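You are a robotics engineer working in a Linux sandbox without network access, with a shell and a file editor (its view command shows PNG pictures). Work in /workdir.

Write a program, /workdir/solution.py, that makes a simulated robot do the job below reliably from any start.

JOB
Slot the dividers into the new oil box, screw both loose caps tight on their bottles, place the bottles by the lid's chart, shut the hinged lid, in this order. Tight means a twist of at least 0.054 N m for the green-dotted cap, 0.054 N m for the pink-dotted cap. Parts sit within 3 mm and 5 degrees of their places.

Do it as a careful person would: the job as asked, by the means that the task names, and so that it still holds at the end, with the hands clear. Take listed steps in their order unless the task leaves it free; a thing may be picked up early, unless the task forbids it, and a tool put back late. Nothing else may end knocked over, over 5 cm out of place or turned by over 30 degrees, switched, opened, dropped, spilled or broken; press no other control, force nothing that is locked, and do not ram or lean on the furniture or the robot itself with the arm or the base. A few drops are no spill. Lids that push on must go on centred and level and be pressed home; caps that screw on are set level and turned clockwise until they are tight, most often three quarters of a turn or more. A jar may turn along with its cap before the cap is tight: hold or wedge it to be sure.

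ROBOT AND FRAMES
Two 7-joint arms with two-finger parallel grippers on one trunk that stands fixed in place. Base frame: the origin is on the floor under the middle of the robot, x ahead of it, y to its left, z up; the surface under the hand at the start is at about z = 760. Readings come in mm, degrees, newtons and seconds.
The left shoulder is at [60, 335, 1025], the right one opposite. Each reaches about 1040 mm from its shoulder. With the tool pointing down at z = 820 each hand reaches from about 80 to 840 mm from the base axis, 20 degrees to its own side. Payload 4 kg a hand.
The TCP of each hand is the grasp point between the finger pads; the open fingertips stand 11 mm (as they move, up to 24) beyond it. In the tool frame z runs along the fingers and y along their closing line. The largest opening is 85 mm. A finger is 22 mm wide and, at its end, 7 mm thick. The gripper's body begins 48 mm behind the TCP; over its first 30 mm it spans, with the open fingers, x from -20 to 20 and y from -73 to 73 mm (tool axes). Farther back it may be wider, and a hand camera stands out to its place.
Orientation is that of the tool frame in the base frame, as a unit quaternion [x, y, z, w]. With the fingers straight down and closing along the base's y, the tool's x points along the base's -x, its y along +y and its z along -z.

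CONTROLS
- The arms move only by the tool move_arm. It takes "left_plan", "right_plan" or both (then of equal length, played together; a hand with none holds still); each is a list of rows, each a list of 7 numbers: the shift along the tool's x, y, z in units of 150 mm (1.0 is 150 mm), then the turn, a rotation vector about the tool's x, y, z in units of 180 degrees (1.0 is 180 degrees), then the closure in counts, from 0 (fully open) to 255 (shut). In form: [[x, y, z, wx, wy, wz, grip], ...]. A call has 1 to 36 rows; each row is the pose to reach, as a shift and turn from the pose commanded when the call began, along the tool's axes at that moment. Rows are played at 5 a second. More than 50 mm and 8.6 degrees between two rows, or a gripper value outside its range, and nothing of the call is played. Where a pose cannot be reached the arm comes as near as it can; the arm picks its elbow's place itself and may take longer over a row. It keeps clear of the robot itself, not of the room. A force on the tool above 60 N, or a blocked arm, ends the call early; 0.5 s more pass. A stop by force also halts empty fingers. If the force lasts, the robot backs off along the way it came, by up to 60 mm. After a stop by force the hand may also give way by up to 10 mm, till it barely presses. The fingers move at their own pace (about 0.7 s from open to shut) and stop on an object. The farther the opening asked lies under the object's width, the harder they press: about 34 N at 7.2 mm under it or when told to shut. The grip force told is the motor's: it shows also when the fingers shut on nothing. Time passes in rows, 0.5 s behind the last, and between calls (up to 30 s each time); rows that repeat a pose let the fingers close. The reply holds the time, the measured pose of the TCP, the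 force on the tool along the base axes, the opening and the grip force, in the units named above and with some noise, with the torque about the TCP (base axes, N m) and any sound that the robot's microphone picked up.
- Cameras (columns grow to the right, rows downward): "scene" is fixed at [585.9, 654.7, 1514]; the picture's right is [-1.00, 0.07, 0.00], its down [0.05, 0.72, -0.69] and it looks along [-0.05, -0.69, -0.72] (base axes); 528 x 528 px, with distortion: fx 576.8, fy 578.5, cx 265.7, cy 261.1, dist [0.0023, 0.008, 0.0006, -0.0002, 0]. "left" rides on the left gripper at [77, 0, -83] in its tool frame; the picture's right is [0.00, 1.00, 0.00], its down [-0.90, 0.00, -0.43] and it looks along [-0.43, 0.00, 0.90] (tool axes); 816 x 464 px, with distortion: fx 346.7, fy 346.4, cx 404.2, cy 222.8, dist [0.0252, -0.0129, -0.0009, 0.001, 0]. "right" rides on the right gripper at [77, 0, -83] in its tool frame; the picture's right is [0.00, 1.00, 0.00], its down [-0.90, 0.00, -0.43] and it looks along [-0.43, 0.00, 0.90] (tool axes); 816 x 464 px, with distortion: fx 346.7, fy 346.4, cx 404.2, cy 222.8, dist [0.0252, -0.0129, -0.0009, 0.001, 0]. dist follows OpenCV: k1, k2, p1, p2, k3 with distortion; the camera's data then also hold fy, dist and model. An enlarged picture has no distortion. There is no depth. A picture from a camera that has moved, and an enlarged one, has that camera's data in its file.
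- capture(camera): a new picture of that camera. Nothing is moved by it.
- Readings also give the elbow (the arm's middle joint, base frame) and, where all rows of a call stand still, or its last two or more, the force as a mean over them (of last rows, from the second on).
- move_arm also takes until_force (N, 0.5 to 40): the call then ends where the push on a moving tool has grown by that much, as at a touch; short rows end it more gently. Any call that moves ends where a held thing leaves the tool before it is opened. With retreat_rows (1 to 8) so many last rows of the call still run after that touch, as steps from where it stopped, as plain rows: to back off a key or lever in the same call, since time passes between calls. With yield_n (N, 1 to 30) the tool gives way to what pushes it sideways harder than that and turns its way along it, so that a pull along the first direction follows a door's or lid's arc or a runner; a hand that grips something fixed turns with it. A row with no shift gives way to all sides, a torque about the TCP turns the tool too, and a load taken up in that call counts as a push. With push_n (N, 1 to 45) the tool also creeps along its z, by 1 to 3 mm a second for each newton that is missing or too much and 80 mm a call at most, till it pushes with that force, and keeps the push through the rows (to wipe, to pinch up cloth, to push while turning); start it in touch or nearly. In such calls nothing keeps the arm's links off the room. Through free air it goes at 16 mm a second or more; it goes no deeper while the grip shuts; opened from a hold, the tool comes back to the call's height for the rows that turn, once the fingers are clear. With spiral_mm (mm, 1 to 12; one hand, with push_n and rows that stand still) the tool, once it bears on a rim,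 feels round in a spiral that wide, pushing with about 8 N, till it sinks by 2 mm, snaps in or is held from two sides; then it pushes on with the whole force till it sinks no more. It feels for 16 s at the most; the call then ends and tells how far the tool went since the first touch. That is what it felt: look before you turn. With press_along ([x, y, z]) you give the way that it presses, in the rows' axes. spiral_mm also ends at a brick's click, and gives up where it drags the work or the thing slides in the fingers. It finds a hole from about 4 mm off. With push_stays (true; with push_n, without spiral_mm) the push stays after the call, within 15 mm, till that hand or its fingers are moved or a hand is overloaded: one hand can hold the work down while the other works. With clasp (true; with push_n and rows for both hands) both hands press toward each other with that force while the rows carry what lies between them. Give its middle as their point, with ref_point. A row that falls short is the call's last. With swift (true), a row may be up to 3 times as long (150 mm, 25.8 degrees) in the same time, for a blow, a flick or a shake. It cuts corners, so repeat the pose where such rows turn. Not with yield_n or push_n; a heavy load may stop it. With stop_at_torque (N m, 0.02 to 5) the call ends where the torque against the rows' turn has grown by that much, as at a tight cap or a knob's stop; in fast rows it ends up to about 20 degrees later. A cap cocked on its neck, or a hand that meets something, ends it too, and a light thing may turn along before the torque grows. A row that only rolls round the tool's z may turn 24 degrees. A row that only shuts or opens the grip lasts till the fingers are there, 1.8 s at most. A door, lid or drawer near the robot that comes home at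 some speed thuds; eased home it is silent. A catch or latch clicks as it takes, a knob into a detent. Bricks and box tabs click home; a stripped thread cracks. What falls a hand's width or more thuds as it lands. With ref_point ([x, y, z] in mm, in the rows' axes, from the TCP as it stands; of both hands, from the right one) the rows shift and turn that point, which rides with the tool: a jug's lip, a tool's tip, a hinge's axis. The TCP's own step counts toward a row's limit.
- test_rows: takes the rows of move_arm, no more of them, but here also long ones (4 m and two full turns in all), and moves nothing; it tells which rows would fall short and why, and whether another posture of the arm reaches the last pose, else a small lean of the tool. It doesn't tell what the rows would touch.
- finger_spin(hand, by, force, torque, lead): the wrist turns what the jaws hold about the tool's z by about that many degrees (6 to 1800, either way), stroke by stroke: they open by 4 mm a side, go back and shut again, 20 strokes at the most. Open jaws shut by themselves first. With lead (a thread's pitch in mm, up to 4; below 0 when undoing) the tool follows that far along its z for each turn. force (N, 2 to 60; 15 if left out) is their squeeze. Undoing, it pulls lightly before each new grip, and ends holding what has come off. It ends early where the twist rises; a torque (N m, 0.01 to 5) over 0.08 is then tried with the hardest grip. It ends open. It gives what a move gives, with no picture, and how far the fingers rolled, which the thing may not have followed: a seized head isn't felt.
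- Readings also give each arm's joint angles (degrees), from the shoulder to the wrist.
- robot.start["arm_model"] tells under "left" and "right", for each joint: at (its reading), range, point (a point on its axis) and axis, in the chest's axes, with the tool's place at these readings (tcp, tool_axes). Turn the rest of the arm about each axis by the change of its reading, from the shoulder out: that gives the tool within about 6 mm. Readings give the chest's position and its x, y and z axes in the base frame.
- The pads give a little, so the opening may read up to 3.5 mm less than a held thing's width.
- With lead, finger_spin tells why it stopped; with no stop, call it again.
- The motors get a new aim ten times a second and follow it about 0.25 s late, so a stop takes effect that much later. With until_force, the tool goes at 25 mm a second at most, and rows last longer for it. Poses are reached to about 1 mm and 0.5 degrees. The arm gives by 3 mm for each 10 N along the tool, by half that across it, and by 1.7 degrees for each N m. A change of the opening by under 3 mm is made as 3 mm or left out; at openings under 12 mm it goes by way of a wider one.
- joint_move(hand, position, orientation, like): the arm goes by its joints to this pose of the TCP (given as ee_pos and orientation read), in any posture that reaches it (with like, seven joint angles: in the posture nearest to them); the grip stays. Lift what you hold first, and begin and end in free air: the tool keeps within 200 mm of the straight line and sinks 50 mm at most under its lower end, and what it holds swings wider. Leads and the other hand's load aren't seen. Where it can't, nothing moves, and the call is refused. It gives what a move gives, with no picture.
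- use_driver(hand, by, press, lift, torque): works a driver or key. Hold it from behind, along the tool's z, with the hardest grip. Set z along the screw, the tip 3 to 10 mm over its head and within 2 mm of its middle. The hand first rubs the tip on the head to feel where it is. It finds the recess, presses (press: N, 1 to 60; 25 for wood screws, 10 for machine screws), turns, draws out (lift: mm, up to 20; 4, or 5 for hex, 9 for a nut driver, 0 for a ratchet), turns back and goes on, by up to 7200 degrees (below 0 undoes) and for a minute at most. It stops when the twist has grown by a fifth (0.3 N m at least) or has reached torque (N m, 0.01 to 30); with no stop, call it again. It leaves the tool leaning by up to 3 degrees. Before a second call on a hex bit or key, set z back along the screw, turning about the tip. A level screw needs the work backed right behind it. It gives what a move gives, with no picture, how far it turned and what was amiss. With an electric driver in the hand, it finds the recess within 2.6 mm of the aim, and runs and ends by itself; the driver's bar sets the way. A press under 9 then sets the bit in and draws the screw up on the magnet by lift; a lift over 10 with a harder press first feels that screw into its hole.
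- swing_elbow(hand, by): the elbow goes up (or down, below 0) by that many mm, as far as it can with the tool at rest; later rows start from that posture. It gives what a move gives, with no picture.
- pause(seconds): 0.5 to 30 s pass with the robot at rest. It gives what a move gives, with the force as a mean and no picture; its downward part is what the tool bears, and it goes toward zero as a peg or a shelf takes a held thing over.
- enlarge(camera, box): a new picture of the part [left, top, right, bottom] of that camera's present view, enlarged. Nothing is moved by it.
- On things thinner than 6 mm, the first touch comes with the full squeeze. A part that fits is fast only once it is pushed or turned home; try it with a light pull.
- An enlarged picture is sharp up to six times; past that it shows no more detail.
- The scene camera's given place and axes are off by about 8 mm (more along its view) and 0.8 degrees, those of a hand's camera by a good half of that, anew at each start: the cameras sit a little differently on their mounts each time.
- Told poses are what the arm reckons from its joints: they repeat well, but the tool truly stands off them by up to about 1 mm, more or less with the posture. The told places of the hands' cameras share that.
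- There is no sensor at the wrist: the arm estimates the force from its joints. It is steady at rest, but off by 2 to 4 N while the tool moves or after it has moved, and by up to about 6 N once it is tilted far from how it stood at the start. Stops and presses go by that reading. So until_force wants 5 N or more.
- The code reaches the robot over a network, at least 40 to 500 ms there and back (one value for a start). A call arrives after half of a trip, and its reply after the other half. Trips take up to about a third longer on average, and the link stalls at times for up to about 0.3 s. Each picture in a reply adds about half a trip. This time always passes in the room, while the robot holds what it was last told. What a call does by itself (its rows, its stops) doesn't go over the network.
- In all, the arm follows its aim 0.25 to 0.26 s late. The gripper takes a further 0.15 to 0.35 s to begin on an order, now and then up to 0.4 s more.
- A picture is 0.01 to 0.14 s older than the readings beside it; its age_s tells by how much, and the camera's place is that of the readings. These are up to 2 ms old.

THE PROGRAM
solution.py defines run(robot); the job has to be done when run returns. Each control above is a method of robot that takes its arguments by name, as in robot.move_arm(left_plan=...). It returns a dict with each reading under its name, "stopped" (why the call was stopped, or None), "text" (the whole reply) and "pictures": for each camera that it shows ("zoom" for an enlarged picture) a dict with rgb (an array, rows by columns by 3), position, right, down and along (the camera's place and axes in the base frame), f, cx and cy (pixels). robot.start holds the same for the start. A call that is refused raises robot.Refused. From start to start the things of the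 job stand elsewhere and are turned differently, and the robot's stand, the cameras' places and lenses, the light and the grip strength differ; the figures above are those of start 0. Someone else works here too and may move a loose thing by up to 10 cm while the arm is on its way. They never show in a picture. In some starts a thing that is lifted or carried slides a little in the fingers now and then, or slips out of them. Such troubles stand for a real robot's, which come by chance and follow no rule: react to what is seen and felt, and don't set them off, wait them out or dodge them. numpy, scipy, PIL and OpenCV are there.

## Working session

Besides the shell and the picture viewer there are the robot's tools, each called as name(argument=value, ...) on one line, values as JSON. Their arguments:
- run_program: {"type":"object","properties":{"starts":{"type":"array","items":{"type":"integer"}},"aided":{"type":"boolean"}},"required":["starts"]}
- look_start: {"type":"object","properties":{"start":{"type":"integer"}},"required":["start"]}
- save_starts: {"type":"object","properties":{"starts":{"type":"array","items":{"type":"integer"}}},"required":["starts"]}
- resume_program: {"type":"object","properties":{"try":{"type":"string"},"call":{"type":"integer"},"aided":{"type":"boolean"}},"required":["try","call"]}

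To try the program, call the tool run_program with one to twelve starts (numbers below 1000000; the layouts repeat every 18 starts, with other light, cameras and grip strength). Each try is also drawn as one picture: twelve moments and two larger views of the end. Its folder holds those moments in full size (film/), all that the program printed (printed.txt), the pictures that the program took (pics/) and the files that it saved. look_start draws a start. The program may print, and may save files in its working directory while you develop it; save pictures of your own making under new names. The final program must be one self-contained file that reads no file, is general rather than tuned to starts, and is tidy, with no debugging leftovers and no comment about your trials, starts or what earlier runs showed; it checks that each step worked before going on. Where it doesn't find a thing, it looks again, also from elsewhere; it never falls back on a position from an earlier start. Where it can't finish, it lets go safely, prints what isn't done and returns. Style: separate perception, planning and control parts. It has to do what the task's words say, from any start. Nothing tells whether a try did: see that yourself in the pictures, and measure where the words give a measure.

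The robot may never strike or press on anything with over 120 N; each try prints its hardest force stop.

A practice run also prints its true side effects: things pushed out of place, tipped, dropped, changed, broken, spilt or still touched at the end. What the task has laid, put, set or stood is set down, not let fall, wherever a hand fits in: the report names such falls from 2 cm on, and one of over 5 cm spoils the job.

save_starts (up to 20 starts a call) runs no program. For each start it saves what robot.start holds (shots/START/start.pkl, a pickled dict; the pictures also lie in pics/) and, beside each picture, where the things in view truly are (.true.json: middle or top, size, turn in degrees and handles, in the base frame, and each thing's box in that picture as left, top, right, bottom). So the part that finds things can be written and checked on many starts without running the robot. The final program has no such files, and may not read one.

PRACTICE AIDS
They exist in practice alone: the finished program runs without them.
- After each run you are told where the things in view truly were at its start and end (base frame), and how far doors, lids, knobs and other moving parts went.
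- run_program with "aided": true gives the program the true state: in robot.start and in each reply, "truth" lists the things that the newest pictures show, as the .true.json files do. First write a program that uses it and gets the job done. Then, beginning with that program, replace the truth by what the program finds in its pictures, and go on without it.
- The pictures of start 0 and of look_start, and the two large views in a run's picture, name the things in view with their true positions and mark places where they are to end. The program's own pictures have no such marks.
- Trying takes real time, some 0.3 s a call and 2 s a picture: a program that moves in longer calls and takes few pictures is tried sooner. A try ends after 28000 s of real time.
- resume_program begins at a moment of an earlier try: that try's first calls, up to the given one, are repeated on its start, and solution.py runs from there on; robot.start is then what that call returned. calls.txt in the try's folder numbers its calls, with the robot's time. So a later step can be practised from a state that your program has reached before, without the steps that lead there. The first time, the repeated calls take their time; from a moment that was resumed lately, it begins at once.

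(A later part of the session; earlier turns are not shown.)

```bash
cd /workdir; ls; wc -l src/*; cat build.sh; cat src/00_head*
```

```text
__pycache__
build.sh
dev
fn.sh
lg.sh
pics
runs
sd.sh
shots
sm.sh
solution.py
src
start0
tmp
   300 src/00_head.py
   736 src/20_perception.py
   537 src/30_planning.py
   212 src/40_control.py
   586 src/50_job.py
  2371 total
#!/bin/bash
# ./build.sh        final program;  ./build.sh spy [exp]   with logging
cd /workdir
cat src/00_head.py src/20_perception.py src/30_planning.py src/40_control.py src/50_job.py > solution.py
for f in "$@"; do cat dev/$f.py >> solution.py; done
python -m py_compile solution.py && wc -l solution.py
"""Fill the oil box: slot the dividers, cap two bottles, place all nine by the chart, shut the lid.

The file has five parts: the shapes of the things, perception, planning, control and the job.
Lengths are in mm, angles in degrees, all in the robot's base frame unless said otherwise.
"""
from collections import Counter
from contextlib import suppress
from dataclasses import dataclass, field, replace
from itertools import islice, product

import cv2
import numpy as np
from scipy.ndimage import gaussian_filter1d, maximum_filter
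from scipy.optimize import differential_evolution, least_squares, linear_sum_assignment
from scipy.spatial.transform import Rotation


# ======================================================================================
# Geometry and the shapes of the things
# ======================================================================================

UP = np.array([0.0, 0.0, 1.0])

TABLE_Z = 760.0
MAT_Z = TABLE_Z + 9.0
FLOOR_Z = MAT_Z + 5.0                   # the floor inside the box
RIM_Z = MAT_Z + 44.3
BOX_HALF = np.array([66.0, 61.5])       # front to back, side to side
WALL = 8.0
CELL_PITCH = np.array([39.6, 36.6])
HINGE_X = 66.5
LID_LENGTH, LID_DEPTH, LID_OPEN = 132.0, 46.0, 108.0
LID_TOP = 41.0                          # height of the shut lid over the rim, as a light press feels it
CHART_DEPTH, CHART_ROWS, CHART_PITCH, CHART_DOT = 41.0, (37.5, 68.0, 98.5), 33.0, 10.5

LONG, SHORT = 122.0, 113.0              # long dividers have their notches up and go in first
DIVIDER_HEIGHT, DIVIDER_THICKNESS = 32.0, 3.0
HOLDER_HALF = np.array([40.0, 8.0, 10.0])

BODY_RADIUS, NECK_RADIUS, DROPPER_RADIUS = 12.5, 7.0, 6.4
CAP_RADIUS, DOT_RADIUS, MOUTH_RADIUS = 10.5, 8.3, 7.7
HEIGHT = {"bottle": 60.0, "open": 55.0, "cap": 17.0}
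CAP_REST = 46.0                         # height of a cap's rim on the neck before it is turned

PAD_HALF, TIP = 11.0, 24.0              # half a pad's width; how far it reaches beyond the TCP
CAMERA_AT = np.array([77.0, 0.0, -83.0])
CAMERA_ALONG = np.array([-0.43, 0.0, 0.903])


class Setback(Exception):
    """An action went wrong in a way that a fresh look and another try may mend."""


class OutOfReach(Setback):
    """The arm fell short of a pose."""


class Unfinished(Exception):
    """A step of the job cannot be completed."""


def wrap(angle):
    return (angle + 180.0) % 360.0 - 180.0


def heading(angle):
    return np.array([np.cos(np.radians(angle)), np.sin(np.radians(angle)), 0.0])


def azimuth(vector):
    return float(np.degrees(np.arctan2(vector[1], vector[0])))


def norm(vector):
    return np.linalg.norm(vector, axis=-1)


def unit(vector):
    return vector / norm(vector)[..., None]


def lattice(low, high, step):
    ticks = [np.linspace(a, b, int(np.ceil(abs(b - a) / step)) + 1) for a, b in zip(low, high)]
    return np.array(list(product(*ticks)))


def rotation(vector):
    return Rotation.from_rotvec(vector, degrees=True).as_matrix()


def rotation_vector(matrix):
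    return Rotation.from_matrix(matrix).as_rotvec(degrees=True)


def pose(point, side, lean=0.0, tilt=0.0):
    """A hand pose: the TCP, the compass angle of the camera's side of the hand, the lean of the
    fingertips toward that side, and their tilt along the closing line."""
    return np.array([*point, side, lean, tilt], float)


def axes(hand_pose):
    """The tool's axes, as columns, in that pose."""
    side, lean, tilt = hand_pose[3:]
    return Rotation.from_euler("ZYX", [side, -lean, tilt + 180.0], degrees=True).as_matrix()


def backed(hand_pose, distance):
    return shifted(hand_pose, -distance * axes(hand_pose)[:, 2])


def shifted(hand_pose, shift):
    return hand_pose + np.r_[shift, 0.0, 0.0, 0.0]


def raised(hand_pose, height):
    return shifted(hand_pose, height * UP)


def in_tool(hand_pose, points):
    return (points - hand_pose[:3]) @ axes(hand_pose)


def from_tool(hand_pose, points):
    return hand_pose[:3] + points @ axes(hand_pose).T


def fingertip(opening):
    """How far beyond the TCP the pads reach at that opening."""
    return float(np.interp(opening, [25.0, 45.0, 65.0, 85.0], [TIP, 21.7, 17.5, 11.0]))


def finger_shape(opening):
    """Points that outline one finger and its links, in the tool frame."""
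    tip, jaw, knuckle = fingertip(opening), opening / 2, 66.0 + 11.0 * opening / 85.0
    strips = [((jaw, tip), (jaw, tip - 37.0), PAD_HALF), ((jaw + 7.0, tip), (jaw + 7.0, tip - 37.0), PAD_HALF),
              ((jaw + 13.5, tip - 6.0), (jaw + 13.5, tip - 32.0), 7.0),
              ((jaw + 13.5, tip - 32.0), (jaw + 32.0, tip - 45.0), 16.0),
              ((jaw + 32.0, tip - 45.0), (knuckle, -52.0), 23.0)]
    return np.array([[x, *(np.array(a) + u * (np.array(b) - a))] for a, b, half in strips
                     for x in np.linspace(-half, half, 5) for u in np.linspace(0.0, 1.0, 7)])


def hand_shape(opening):
    """Points that outline the hand in the tool frame."""
    finger = finger_shape(opening)
    knuckle = finger[-1, 1]
    blocks = [((-24, -knuckle, -100), (24, knuckle, -50)),              # linkage
              ((62, -26, -128), (106, 26, -85)),                        # camera
              ((-60, -26, -126), (-20, 26, -76)),                       # block across from it
              ((-48, -64, -190), (82, 64, -138)),                       # vision module
              ((-48, -48, -330), (48, 48, -100))]                       # wrist
    return np.vstack([finger, finger * [1, -1, 1]] + [lattice(*block, 24.0) for block in blocks])


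@dataclass(eq=False)
class Box:
    centre: np.ndarray                  # x, y
    yaw: float

    @property
    def axes(self):
        return rotation(self.yaw * UP)

    def place(self, points):
        return np.r_[self.centre, 0.0] + points @ self.axes.T

    def point(self, x, y, z):
        return self.place(np.array([x, y, z]))

    def local(self, point):
        return (point - np.r_[self.centre, 0.0]) @ self.axes

    def holds(self, point):
        return bool(np.all(np.abs(self.local(point)[:2]) < BOX_HALF))

    def behind(self, point):
        """Whether the point lies under the open lid."""
        x, y, _ = self.local(point)
        return bool(0.0 < x - BOX_HALF[0] + WALL < 100.0 and abs(y) < BOX_HALF[1])

    def cell(self, number):
        """The middle of a cell's floor; they are numbered row by row from the front right."""
        return self.point(*(CELL_PITCH * [number // 3 - 1, number % 3 - 1]), FLOOR_Z)

    def lid_axes(self, angle):
        """From the hinge to the lid's front edge, across, and out through its top."""
        return self.axes @ rotation([0.0, angle, 0.0]) * [-1.0, 1.0, 1.0]

    def lid_point(self, angle, along, across, out):
        return self.point(HINGE_X, 0.0, RIM_Z) + self.lid_axes(angle) @ [along, across, out]

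    def blocks(self, angle):
        """The box and its lid, each as middle, axes (the third toward its bottom) and half size."""
        return [(self.point(0.0, 0.0, (MAT_Z + RIM_Z) / 2), self.axes * [1, 1, -1], np.r_[BOX_HALF, (RIM_Z - MAT_Z) / 2]),
                (self.lid_point(angle, LID_LENGTH / 2, 0.0, LID_DEPTH / 2), self.lid_axes(angle), np.r_[BOX_HALF, LID_DEPTH / 2])]

    def slots(self):
        """The four dividers as they are to stand, in their order; each points to the front or right."""
        x, y = CELL_PITCH / 2
        z = FLOOR_Z + DIVIDER_HEIGHT / 2
        return ([Divider(self.point(0.0, s * y, z), self.yaw + 180.0, LONG) for s in (1, -1)]
                + [Divider(self.point(s * x, 0.0, z), self.yaw - 90.0, SHORT) for s in (1, -1)])


@dataclass(eq=False)
class Mat:
    centre: np.ndarray
    half: np.ndarray
    yaw: float

    def margin(self, points):
        """How far inside the mat's outline the points lie."""
        local = (points - np.r_[self.centre, 0.0]) @ rotation(self.yaw * UP)
        return np.min(self.half - np.abs(local[..., :2]), axis=-1)


@dataclass(eq=False)
class Divider:
    middle: np.ndarray
    yaw: float
    length: float
    roll: float = 0.0                   # about its length; a quarter turn when it lies flat
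    pitch: float = 0.0

    @property
    def axes(self):
        """Along it, through it, and toward the edge that belongs on top."""
        return Rotation.from_euler("ZYX", [self.yaw, self.pitch, self.roll], degrees=True).as_matrix()

    @property
    def half(self):
        return np.array([self.length, DIVIDER_THICKNESS, DIVIDER_HEIGHT]) / 2

    @property
    def top(self):
        return self.middle + self.half[2] * self.axes[:, 2]

    @property
    def block(self):
        return self.middle, self.axes, self.half

    @property
    def holder(self):
        """The block of the holder that it stands in."""
        return np.r_[self.middle[:2], MAT_Z], self.axes, HOLDER_HALF


@dataclass(eq=False)
class Item:
    kind: str                           # a key of HEIGHT: capped bottle, open bottle or loose cap
    base: np.ndarray
    axis: np.ndarray                    # from its base to its top
    colour: np.ndarray = None
    number: int = None                  # of its dot on the chart, and so of its cell

    @property
    def top(self):
        return self.base + HEIGHT[self.kind] * self.axis

    @property
    def middle(self):
        return (self.base + self.top) / 2

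    @property
    def radius(self):
        return CAP_RADIUS if self.kind == "cap" else BODY_RADIUS

    @property
    def tilt(self):
        return float(np.degrees(np.arccos(self.axis[2])))

    @property
    def upright(self):
        return self.tilt < 1.0

    @property
    def overturned(self):
        return self.tilt > 179.0

    @property
    def lying(self):
        return self.axis[2] == 0.0

    @property
    def leaning(self):
        return not (self.upright or self.overturned or self.lying)


@dataclass(eq=False)
class World:
    box: Box = None
    mat: Mat = None
    lid: float = LID_OPEN
    seated: int = 0                     # how many of the box's slots are filled
    dividers: list = field(default_factory=list)
    holders: list = field(default_factory=list)
    items: list = field(default_factory=list)
    failed: list = field(default_factory=list)      # grasps that were tried in vain
    doubted: list = field(default_factory=list)     # places where a close look found nothing standing
```

```bash
cd /workdir; cat src/50_job*
```

```text
# ======================================================================================
# The job
# ======================================================================================

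PARK = {"left": pose((500.0, 460.0, 1050.0), 0.0), "right": pose((500.0, -460.0, 1050.0), 0.0)}
OVERVIEWS = ((500.0, -40.0, 1120.0), (590.0, -80.0, 1060.0), (420.0, -40.0, 1120.0), (540.0, -180.0, 1080.0))
DIVIDER_VIEWS = (((-130.0, -190.0), (-10.0, -190.0), 90.0), ((110.0, -190.0), (-10.0, -190.0), 90.0),   # eye, target; side
                 ((-60.0, -90.0), (-30.0, -140.0), -90.0), ((-10.0, -290.0), (-10.0, -160.0), -90.0),
                 ((-150.0, 0.0), (-100.0, -20.0), -90.0))
SURVEY_PLACES = ((-30.0, 30.0, 0.0), (-30.0, 290.0, 0.0), (-190.0, 200.0, 90.0),      # x, y from the box; side
                 (-90.0, -90.0, 0.0), (-90.0, 400.0, 0.0), (70.0, 170.0, 0.0))
TIGHT_TWIST = 0.10                      # N m; well above the 0.054 N m that count as tight
THREAD_PITCH = 3.3
STROKE = 310.0                          # as far as the wrist turns a cap in one go
HOVER = 45.0                            # height above a grasp from which the last look is taken
PLACED_WELL, PLACED_WITHIN = 2.0, 3.0   # how near to its place a bottle should be, and has to be
SETBACKS_PER_STEP = 12


class Job:
    def __init__(self, robot):
        self.robot = robot
        self.left, self.right = Arm(robot, "left"), Arm(robot, "right")
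        self.world = World()
        self.chart = None
        self.loose = set()              # the numbers of the bottles whose caps are not tight yet
        self.strokes = Counter()        # how often each of those caps has been turned on its neck
        self.placings = Counter()       # how often each bottle has been set in its cell

    # ---- looking -------------------------------------------------------------------

    def aim(self, arm, view_pose, opening=None):
        """Takes the hand's camera to the viewpoint, if there is one. Tells whether it got there."""
        if view_pose is None:
            return False
        if arm.twisted:
            self.park(arm)
        try:
            arm.travel(self.world, view_pose, opening)
        except OutOfReach:
            return False
        return True

    def find_box(self, arm):
        for point in OVERVIEWS:
            arm.move([unwound(arm.name, pose(point, 180.0))], 0.0)
            view = arm.look()
            arm.camera.grey = commonest_grey(view)
            box = spot_box(view)
            if box is not None:
                self.world.box, self.world.mat = box, Mat(box.centre, np.full(2, 500.0), 0.0)
                return view
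        raise Setback("the box is not in sight")

    def calibrate(self, arm):
        """Finds how the hand's camera really sits, from the box as it shows in several poses."""
        world, views = self.world, []
        for view_pose in calibration_views(arm.name, world):
            if self.aim(arm, view_pose, 85.0):
                views.append(arm.look(world.box.point(0.0, 0.0, RIM_Z), 160.0))
        if len(views) < 3:
            raise Setback("the box cannot be seen from enough sides")
        arm.camera.mount = np.zeros(6)
        arm.camera.grey = np.nanmedian([grey_of_mat(view, world.box) for view in views], axis=0)
        box = fit_box(views, world.box, calibrate=True)
        if box is None:
            raise Setback("the views of the box do not agree")
        world.box = box
        return views

    def check_box(self, view):
        box = locate_box(view, self.world.box)
        if box is None:
            raise Setback("the box is not where it was")
        self.world.box = box

    def look_at_box(self, arm, side):
        """Finds the box anew from above."""
        middle = self.world.box.point(0.0, 0.0, RIM_Z)
        for turn, height in ((0.0, 270.0), (0.0, 420.0), (70.0, 420.0), (-70.0, 420.0)):
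            if self.aim(arm, survey_view(arm.name, middle + height * UP + 60.0 * heading(side + turn), middle, side + turn)):
                with suppress(Setback):
                    return self.check_box(arm.look())
        raise Setback("the box is not in sight")

    def survey_dividers(self, arm):
        """Looks from two sides, and from more while dividers are missing."""
        world, views = self.world, []
        for eye, target, side in DIVIDER_VIEWS:
            middle = world.box.point(*target, MAT_Z + 15.0)
            if self.aim(arm, survey_view(arm.name, world.box.point(*eye, MAT_Z + 360.0), middle, side), 0.0):
                views.append(Mosaic([arm.look(middle, 175.0), arm.look()]))
            if len(views) > 1:
                world.dividers = find_dividers(views, world)
                if len(world.dividers) >= 4 - world.seated and (len(views) > 2 or not any(d.roll for d in world.dividers)):
                    break
        world.holders = world.holders or [divider.holder for divider in world.dividers if not divider.roll]

    def survey_items(self, arm):
        """Looks from two places, and from more until nine bottles and their caps are counted."""
        world, views, sightings = self.world, [], []
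        middle = world.box.point(-40.0, 160.0, MAT_Z + 30.0)
        for x, y, side in SURVEY_PLACES:
            if not self.aim(arm, survey_view(arm.name, world.box.point(x, y, MAT_Z + 470.0), middle, side), 0.0):
                continue
            whole = arm.look()
            world.box = locate_box(whole, world.box) or world.box
            views.append(Mosaic([arm.look(middle + s * 60.0 * heading(side), 240.0) for s in (-1.0, 1.0)] + [whole]))
            sightings.append(sightings_of_items(views[-1], world))
            if len(views) > 1:
                world.items = find_items(views, sightings)
                name_items(world.items, self.chart)
            if len(views) > 3:
                for number in set(range(9)) - {item.number for item in world.items if item.kind != "cap"}:
                    stray = find_stray_bottle(views, world, self.chart[number])
                    world.items += [replace(stray, number=number)] if stray else []
            if len(views) > 1 and all_counted(world.items, len(views) // 4):
                return
        world.doubted.clear()
        raise Setback("not all bottles and caps are in sight")

    def look_at_chart(self, arm):
        box = self.world.box
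        middle = box.lid_point(LID_OPEN, CHART_ROWS[1], 0.0, CHART_DEPTH)
        for turn, lean, distance in ((-170.0, -28.0, 290.0), (-150.0, -20.0, 330.0), (170.0, -35.0, 260.0)):
            if self.aim(arm, reachable_viewpoint(arm.name, self.world, middle, box.yaw + turn, lean, distance), 85.0):
                self.chart = read_chart(arm.look(middle, 140.0), box)
                if self.chart is not None:
                    return
        raise Setback("the chart cannot be read")

    def look_closely(self, arm, item):
        """Corrects the item's place from near by."""
        found = fit_item([arm.look(item.top, 55.0)], item, 7.0)
        if found is None:
            self.world.doubted.append(item.base)
            raise Setback("the thing is not where it was")
        item.base, item.axis = found.base, found.axis

    def tell_ends(self, arm, cap):
        """Looks at a lying cap end on, to tell its top from its mouth. Tells whether it could."""
        for view_pose in islice(end_views(arm.name, self.world, cap), 3):
            found = self.aim(arm, view_pose, 85.0) and read_ends(arm.look(cap.middle, 55.0), cap)
            if found:
                cap.base, cap.axis = found.base, found.axis
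                return self.aim(arm, drawn_into_reach(arm.name, pose(cap.middle + 230.0 * UP, facing(arm.name, cap.middle))))
        return False

    def off_centre(self, arm, bottles):
        """Measures from near by which of the bottles in the box stand too far from their cells' middles."""
        self.look_at_box(arm, 0.0)
        view = arm.look(self.world.box.point(0.0, 0.0, RIM_Z), 150.0)
        self.check_box(view)
        for bottle in bottles:
            bottle.base = (fit_item([view], bottle, 4.0) or bottle).base
        return [bottle for bottle in bottles if norm(bottle.base - self.world.box.cell(bottle.number))
                > (PLACED_WELL if self.placings[bottle.number] < 3 else PLACED_WITHIN)]

    # ---- handling ------------------------------------------------------------------

    def park(self, arm):
        if self.world.box is None or (arm.twisted and arm.pose[2] > 1020.0):
            arm.swing_to(PARK[arm.name])
        elif norm(arm.pose - PARK[arm.name]) > 20.0:
            arm.travel(self.world, PARK[arm.name])
            if arm.twisted:
                arm.swing_to(PARK[arm.name])

    def other(self, arm):
        return self.right if arm is self.left else self.left

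    def pick_up(self, arm, grasp, shape, *widths, slack=2.0):
        """Comes down on a thing, grasps and lifts it."""
        self.world.failed.append(grasp)
        arm.move([raised(grasp, 20.0 + slack)])
        if arm.lower(grasp, slack) > slack:
            raise Setback("the fingers came down on something")
        arm.grasp(shape, *widths)
        self.world.failed.pop()
        self.world.doubted.clear()
        arm.move([raised(arm.pose, 10.0)])

    def take(self, arm, item, grasp, width=None):
        """Looks at the item from just above and picks it up. Gives the grasp as it was made."""
        width = width or 2 * (NECK_RADIUS if item.kind == "open" else CAP_RADIUS)
        arm.travel(self.world, raised(grasp, HOVER), width + jaw_clearance(self.world, item))
        planned = replace(item)
        if not item.leaning:
            self.look_closely(arm, item)
        self.pick_up(arm, moved_with(grasp, planned, item), item_shape(item), width)
        return arm.origin

    def put(self, arm, item, down, extra=JAW_CLEARANCE, hover=14.0):
        """Carries the held item over the pose, sets it down by touch and lets go."""
        arm.travel(self.world, raised(down, hover), without=item)
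        if arm.lower(raised(down, -2.5), 11.5) > 11.5:
            raise Setback("the thing met something before it was down")
        arm.release(extra)

    def relocate(self, arm, item, up, down, width=None):
        """Takes the item in the one pose and sets it down in the other."""
        spot, axis = from_tool(down, in_tool(up, item.middle)), axes(down) @ axes(up).T @ item.axis
        grasp = self.take(arm, item, up, width)
        self.put(arm, item, delivery(grasp, item.middle, spot, *down[3:5]))
        item.base, item.axis = spot - HEIGHT[item.kind] / 2 * axis, axis
        arm.move([raised(backed(arm.pose, 25.0), 25.0)])
        self.park(arm)

    def stand_up(self, *items):
        """Turns one of the fallen items toward upright; else moves one, or what is in its way, so that this can be done."""
        world, left = self.world, self.left
        for item in items:
            if not (item.kind == "cap" and item.lying) or self.tell_ends(left, item):
                for up, down in islice(plans_to_right(left.name, world, item), 12):
                    if left.can_follow([raised(up, 90.0), up, raised(up, 30.0), raised(down, 30.0), down]):
                        return self.relocate(left, item, up, down)
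        for arm, item in product((left, self.right), items):
            plan = None if item.overturned else plan_to_move_fallen(arm.name, world, item)
            if plan is not None:
                self.park(self.other(arm))
                return self.relocate(arm, item, *plan)
        return self.set_aside(plans_to_make_room(world, items[0]))

    def set_aside(self, plans):
        self.relocate(self.left, *first(plans, "no way to make room"))

    def put_in_cell(self, arm, bottle, up, down):
        self.look_at_box(arm, down[3])
        grasp = self.take(arm, bottle, up)
        down = delivery(grasp, bottle.base, self.world.box.cell(bottle.number), *down[3:5])
        self.put(arm, bottle, down, JAW_CLEARANCE / 2, RIM_Z - FLOOR_Z + 10.0)
        self.placings[bottle.number] += 1
        arm.rise(30.0)

    def take_divider(self, divider, slot):
        """Grasps and lifts a standing divider."""
        arm, up = self.right, plan_divider(self.world, divider, slot)
        arm.travel(self.world, raised(up, HOVER), 24.0)
        if fit_divider([arm.look()], [divider], 4.0) is None:
            raise Setback("the divider is not where it was")
        self.pick_up(arm, up, divider_shape(divider), DIVIDER_THICKNESS)
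        arm.move([raised(arm.pose, 40.0)], shift=15.0)

    def pinch(self, divider, grasp, *widths):
        """Shuts the jaws on a fallen divider and lifts it."""
        arm = self.right
        arm.travel(self.world, raised(grasp, HOVER), PINCH_OPENING)
        if not wood_at(arm.look(), divider):
            raise Setback("the divider is not where it was")
        self.pick_up(arm, raised(grasp, -3.5), divider_shape(divider), *widths, slack=16.0)
        arm.move([raised(arm.pose, 40.0)], shift=15.0)

    def lay_flat(self, divider):
        """Lays a fallen divider on the bare mat; one that comes up by its faces is let go at a slant."""
        arm = self.right
        up, down = plan_to_lay_flat(self.world, divider)
        self.pinch(divider, up, DIVIDER_HEIGHT - 1.0, DIVIDER_THICKNESS)
        if arm.width < DIVIDER_HEIGHT / 2:
            down[5] = 30.0 * np.sign(axes(down)[:2, 1] @ (self.world.box.centre - down[:2]))
        arm.travel(self.world, raised(down, 35.0), without=divider)
        arm.lower(raised(down, -2.5), 20.0)
        arm.release(9.0)
        arm.move([backed(arm.pose, 50.0)], shift=10.0)

    def turn_on_edge(self, divider, slot):
        """The right hand picks up a flat divider and takes it anew from the left one, which rolls it."""
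        world, left, right = self.world, self.left, self.right
        lean = best_of([(merit, lean) for lean, merit in leans_for_slot(world, slot).items() if lean <= 0.0], "the slot is out of reach")
        self.pinch(divider, plan_pinch(world, divider, 8.0), DIVIDER_HEIGHT - 1.0)
        offer, hold, roll = plan_handover(world, divider, right.origin)
        right.travel(world, offer, without=divider)
        left.travel(world, backed(hold, 50.0), 24.0)
        left.move([hold], shift=15.0)
        left.take_over(right, DIVIDER_THICKNESS)
        right.move([backed(right.pose, 50.0)], 24.0 + DIVIDER_HEIGHT)
        left.roll(roll, 10.0)
        top = top_edge(left.held()).mean(axis=0)
        grasp = delivery(grasp_divider(slot, slot.yaw, lean), slot.top, top, offer[3], offer[4] + lean)
        right.move([backed(grasp, 40.0)], 24.0)
        right.move([grasp], shift=10.0)
        right.take_over(left, DIVIDER_THICKNESS)
        left.move([backed(left.pose, 50.0)])
        self.park(left)

    def square_up(self, divider):
        """Presses the lower edge of the held divider onto the mat, which sets it level in the fingers."""
        arm = self.right
        down = plan_to_square_up(self.world, divider, arm.load, arm.pose[3])
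        arm.travel(self.world, raised(down, 25.0), without=divider)
        arm.lower(raised(down, -6.0), 20.0)
        arm.load = arm.load + (down[2] - arm.press(12.0)) * UP @ axes(down)
        arm.rise(30.0)

    def insert(self, divider):
        """Takes the divider that the hand holds to the next slot, lines its end up with the groove and lowers it."""
        world, arm, depth = self.world, self.right, RIM_Z - FLOOR_Z

        def seated(along, above):
            slot = world.box.slots()[world.seated]
            return holding_level(arm.load, slot.top + along * heading(slot.yaw) + above * UP, slot.yaw)

        for attempt, nudge in enumerate((0.0, 0.0, 0.0, -0.9, 0.9, -1.8, 1.8)):
            arm.travel(world, seated(25.0, depth + 22.0), without=divider)
            world.box = fit_box([arm.look()], world.box) or world.box
            now = arm.measured()
            top, along = from_tool(now, top_edge(arm.load).mean(axis=0) * [1, 0, 1]), heading(now[3])
            offset = end_offset(arm.look(top + divider.length / 2 * along - 20.0 * UP, 35.0), top, along, divider.length)
            arm.load = arm.load + (offset or 0.0) * along @ axes(now)
            arm.travel(world, seated(nudge, depth + 22.0), without=divider)
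            arm.move([seated(nudge, depth + 9.0)])
            if arm.lower(seated(nudge, depth - 10.0), 12.0, 5.0, 2.5) < 2.0 and arm.lower(seated(nudge, -1.5), 10.5, 8.0) < 10.5:
                break
            arm.rise(seated(nudge, depth + 22.0)[2] - arm.pose[2])
            if attempt % 2:
                self.square_up(divider)
        else:
            raise Setback("the divider does not find its grooves")
        arm.release(9.0)
        arm.rise(28.0)
        world.dividers.remove(divider)

    def slot_is_filled(self):
        """Presses on the next slot. Tells whether a divider is home in it."""
        arm, slot = self.right, self.world.box.slots()[self.world.seated]
        lean = best_of([(merit, lean) for lean, merit in leans_for_slot(self.world, slot).items()], "the slot is out of reach")
        above = unwound(arm.name, raised(grasp_divider(slot, slot.yaw, lean), 35.0))
        arm.travel(self.world, above, 0.0)
        for force in (10.0, 20.0):
            height = arm.feel_height(slot.top, *above[3:5], force)
            if height < 2.5:
                return height > -4.0
        raise Setback("the divider does not go all the way down")

    def screw_on(self, arm, cap, bottle, up):
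        """Sets the cap on the neck and runs it down, pressing the bottle onto the mat meanwhile."""
        grasp = self.take(arm, cap, up)
        side = facing(arm.name, bottle.base) + STROKE / 2
        for nudge in (0.0, -1.2, 1.2):
            beside = bottle.base + (CAP_REST + 18.0) * UP - 22.0 * heading(side)
            arm.travel(self.world, delivery(grasp, cap.base, beside, side, 0.0), without=cap)
            self.look_closely(arm, bottle)
            seated = delivery(grasp, cap.base, bottle.base + CAP_REST * UP + nudge * heading(side), side, 0.0)
            arm.move([raised(seated, 18.0)])
            if arm.lower(raised(seated, -7.0), 15.0) < 2.0:
                raise Setback("there is no neck under the cap")
            if arm.press(5.0) < seated[2] + 5.5:
                break
        else:
            raise Setback("the cap does not go over the neck")
        self.world.items.remove(cap)
        bottle.kind, arm.load = "bottle", None
        arm.roll(STROKE, 12.0, push_n=10.0)
        arm.release(JAW_CLEARANCE)
        arm.rise(20.0)
        self.strokes[bottle.number] = 1
        arm.roll(-STROKE, 22.0)
        self.run_down(arm, bottle)

    def bring_cap(self, arm, bottle):
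        """Screws the bottle's cap on, or first sees to it that the cap stands upright and free."""
        cap = max((item for item in self.world.items if item.kind == "cap"),
                  key=lambda item: (item.number == bottle.number, not item.upright))
        if not cap.upright:
            self.stand_up(cap)
        elif (up := plan_upright_grasp(arm.name, self.world, cap)) is None:
            self.set_aside(plans_to_make_room(self.world, cap))
        else:
            self.screw_on(arm, cap, bottle, up)

    def run_down(self, arm, bottle):
        """Gives the cap that sits on a bottle one more stroke."""
        side = facing(arm.name, bottle.base) + STROKE / 2
        arm.travel(self.world, raised(grasp_from_above(bottle, side, 0.0), HOVER), 2 * CAP_RADIUS + JAW_CLEARANCE)
        self.look_closely(arm, bottle)
        arm.move([raised(grasp_from_above(bottle, side, 0.0), 22.0)])
        if arm.lower(grasp_from_above(bottle, side, 0.0), 2.0) > 2.0:
            raise Setback("the fingers came down on something")
        arm.grasp(item_shape(bottle), 2 * CAP_RADIUS)
        arm.load = None
        arm.roll(STROKE, 12.0, push_n=10.0)
        self.strokes[bottle.number] += 1
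        arm.release(JAW_CLEARANCE)
        arm.rise(40.0)

    def tighten(self, bottle, up):
        """The right hand holds the bottle while the left one turns the cap up to its twist."""
        left, right = self.left, self.right
        for station, waiting, hold in plans_to_hold(self.world, bottle, up):
            if right.can_follow([raised(waiting, 100.0), waiting, hold]):
                break
        else:
            raise Setback("no way to hold the bottle")
        self.park(left)
        right.move([raised(waiting, 100.0), waiting], 45.0)
        grasp = self.take(left, bottle, up)
        hanging = from_tool(station, in_tool(grasp, bottle.base) * [1, 0, 1])
        left.travel(self.world, station, without=bottle)
        try:
            right.move([hold], shift=15.0)
            strokes = self.strokes.pop(bottle.number)       # a cap that came up alone has to be run down anew
            right.grasp(hanging[None], 2 * BODY_RADIUS)
            self.strokes[bottle.number] = strokes
            if any(left.spin(360.0, TIGHT_TWIST, THREAD_PITCH) for _ in range(2)):
                self.loose.discard(bottle.number)
            left.move([station])
            left.grasp(item_shape(replace(bottle, base=hanging)), 2 * CAP_RADIUS)
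            left.origin = grasp
        finally:
            right.release(20.0)
            right.move([waiting])
        self.put(left, bottle, grasp)
        left.rise(30.0)
        self.park(right)
        if bottle.number in self.loose:
            raise Setback("the cap did not come up to its twist")

    def swing_lid(self):
        world = self.world
        self.look_at_box(self.left, 0.0)
        for arm, side in product((self.left, self.right) if world.box.centre[1] > 0 else (self.right, self.left), (90.0, -90.0)):
            poses, openings = zip(*lid_path(world.box, side, 25.0 if arm is self.left else -25.0))
            if arm.can_follow([backed(poses[0], 45.0), *poses[::8], poses[-1]]):
                break
        else:
            raise Setback("the lid is out of reach")
        self.park(self.other(arm))
        arm.travel(world, backed(poses[0], 45.0), 85.0)
        arm.move(poses[:1], shift=10.0)
        for part in (slice(1, 31), slice(31, None)):
            if not arm.play(poses[part], openings[part], until_force=15.0):
                raise Setback("the lid met something")
            world.lid = 0.0                 # from half way on it comes down by its own weight
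        arm.move([raised(backed(arm.pose, 30.0), 10.0)])

    def let_go(self, arm):
        """After a setback: puts back what the hand holds, opens it and takes it out of the way."""
        arm.resync()
        if arm.load is not None and arm.width > 1.0:
            with suppress(Setback):
                arm.rise(50.0)
                arm.move([raised(arm.origin, max(60.0, arm.pose[2] - arm.origin[2])), raised(arm.origin, 45.0)])
                arm.lower(raised(arm.origin, -2.5), 8.0)
        if 1.0 < arm.width < 30.0 and arm.opening < arm.width - 1.0:
            arm.release(JAW_CLEARANCE / 2)
        arm.load = None
        with suppress(Setback, self.robot.Refused):
            if arm.pose[2] < 950.0:
                arm.move([backed(arm.pose, 30.0)])
                arm.rise(40.0)
            self.park(arm)

    # ---- the steps: each call does one piece and tells whether the step is complete ----

    def get_ready(self):
        left, right = self.left, self.right
        self.park(left)
        views = [self.find_box(right)]
        views += self.calibrate(right)
        mat = find_mat(views, self.world.box)
        if mat is None:
            raise Setback("the mat is not in sight")
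        self.world.mat = mat
        self.park(right)
        self.calibrate(left)
        self.look_at_chart(left)
        self.park(left)
        return True

    def slot_dividers(self):
        world, arm = self.world, self.right
        self.look_at_box(arm, 90.0)
        self.survey_dividers(arm)
        while world.seated < 4:
            slot = world.box.slots()[world.seated]
            if len(world.dividers) >= 4 - world.seated or not self.slot_is_filled():
                divider = next_divider(world, slot)
                if not divider.roll:
                    self.take_divider(divider, slot)
                elif lies_clear(world, divider) and divider.length == slot.length:
                    self.turn_on_edge(divider, slot)
                else:
                    self.lay_flat(divider)
                    return False
                self.insert(divider)
                if not self.slot_is_filled():
                    raise Setback("the divider is not in its slot")
            world.seated += 1
        self.park(arm)
        return True

    def cap_bottles(self):
        world, arm = self.world, self.left
        self.survey_items(arm)
        self.loose |= {item.number for item in world.items if item.kind == "open"}
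        if not self.loose:
            return True
        bottle = next(item for item in world.items if item.kind != "cap" and item.number == min(self.loose))
        if not bottle.upright:
            self.stand_up(bottle)
        elif not room_to_turn(world, bottle, bottle.base):
            spots = (spot for spot in free_spots(world, bottle) if room_to_turn(world, bottle, spot))
            self.set_aside(plans_to_set_aside(world, bottle, spots))
        elif bottle.kind == "open":
            self.bring_cap(arm, bottle)
        elif self.strokes[bottle.number] < 2:
            self.run_down(arm, bottle)
        else:
            self.tighten(bottle, plan_upright_grasp(arm.name, world, bottle))
        return False

    def place_bottles(self):
        world, arm = self.world, self.left
        self.survey_items(arm)
        bottles = [item for item in world.items if item.kind != "cap"]
        waiting = ([bottle for bottle in bottles if not bottle.upright or norm(bottle.base - world.box.cell(bottle.number)) > 9.0]
                   or self.off_centre(arm, bottles))

        def turn(bottle):
            """First what is in or on the box, then what stands, then what lies, last what was set aside."""
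            if bottle.leaning or world.box.holds(bottle.middle):
                return 0
            return 2 if bottle.lying else 3 if self.placings[bottle.number] else 1

        for bottle in sorted(waiting, key=lambda bottle: (turn(bottle), bottle.base[1])):
            cell = world.box.cell(bottle.number)
            if not bottle.upright:
                self.stand_up(*(other for other in waiting if not other.upright and turn(other) == turn(bottle)))
            elif any(norm(other.base - cell) < 20.0 for other in waiting if other is not bottle):
                self.set_aside(plans_to_set_aside(world, bottle, free_spots(world, bottle)))
            elif plan := plan_transfer(arm.name, world, bottle, cell):
                self.put_in_cell(arm, bottle, *plan)
            else:
                continue
            return False
        if waiting:
            raise Setback("no free grasp of a bottle")
        return True

    def shut_lid(self):
        world = self.world
        if world.lid > 0.0:
            self.swing_lid()
        front = world.box.lid_point(0.0, LID_LENGTH - 20.0, 0.0, LID_TOP)
        arm = min((self.left, self.right), key=lambda arm: norm(arm.pose[:3] - front))
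        side = facing(arm.name, front)
        arm.travel(world, pose(front + 60.0 * UP, side), 0.0)
        for force in (8.0, 16.0):
            height = arm.feel_height(front, side, 0.0, force)
            if abs(height) < 3.0:
                return True
            if height < 0.0:
                world.lid = LID_OPEN
                break
        raise Setback("the lid is not down on the rim")

    def work_at(self, step):
        setbacks = 0
        for _ in range(50):
            try:
                if step():
                    return
            except Exception as trouble:    # whatever it was, the hands let go and the step starts afresh
                print("Setback:", trouble)
                for arm in (self.left, self.right):
                    self.let_go(arm)
                setbacks += 1
                if setbacks == SETBACKS_PER_STEP:
                    break
        raise Unfinished


def run(robot):
    job = Job(robot)
    steps = [("finding the box and reading its chart", job.get_ready), ("slotting the dividers", job.slot_dividers),
             ("screwing the caps tight", job.cap_bottles), ("placing the bottles", job.place_bottles),
             ("shutting the lid", job.shut_lid)]
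    with suppress(Unfinished):
        while steps:
            job.work_at(steps[0][1])
            print("Done:", steps.pop(0)[0])
    for arm in (job.left, job.right):
        job.let_go(arm)
    for name, _ in steps:
        print("Not done:", name)
```

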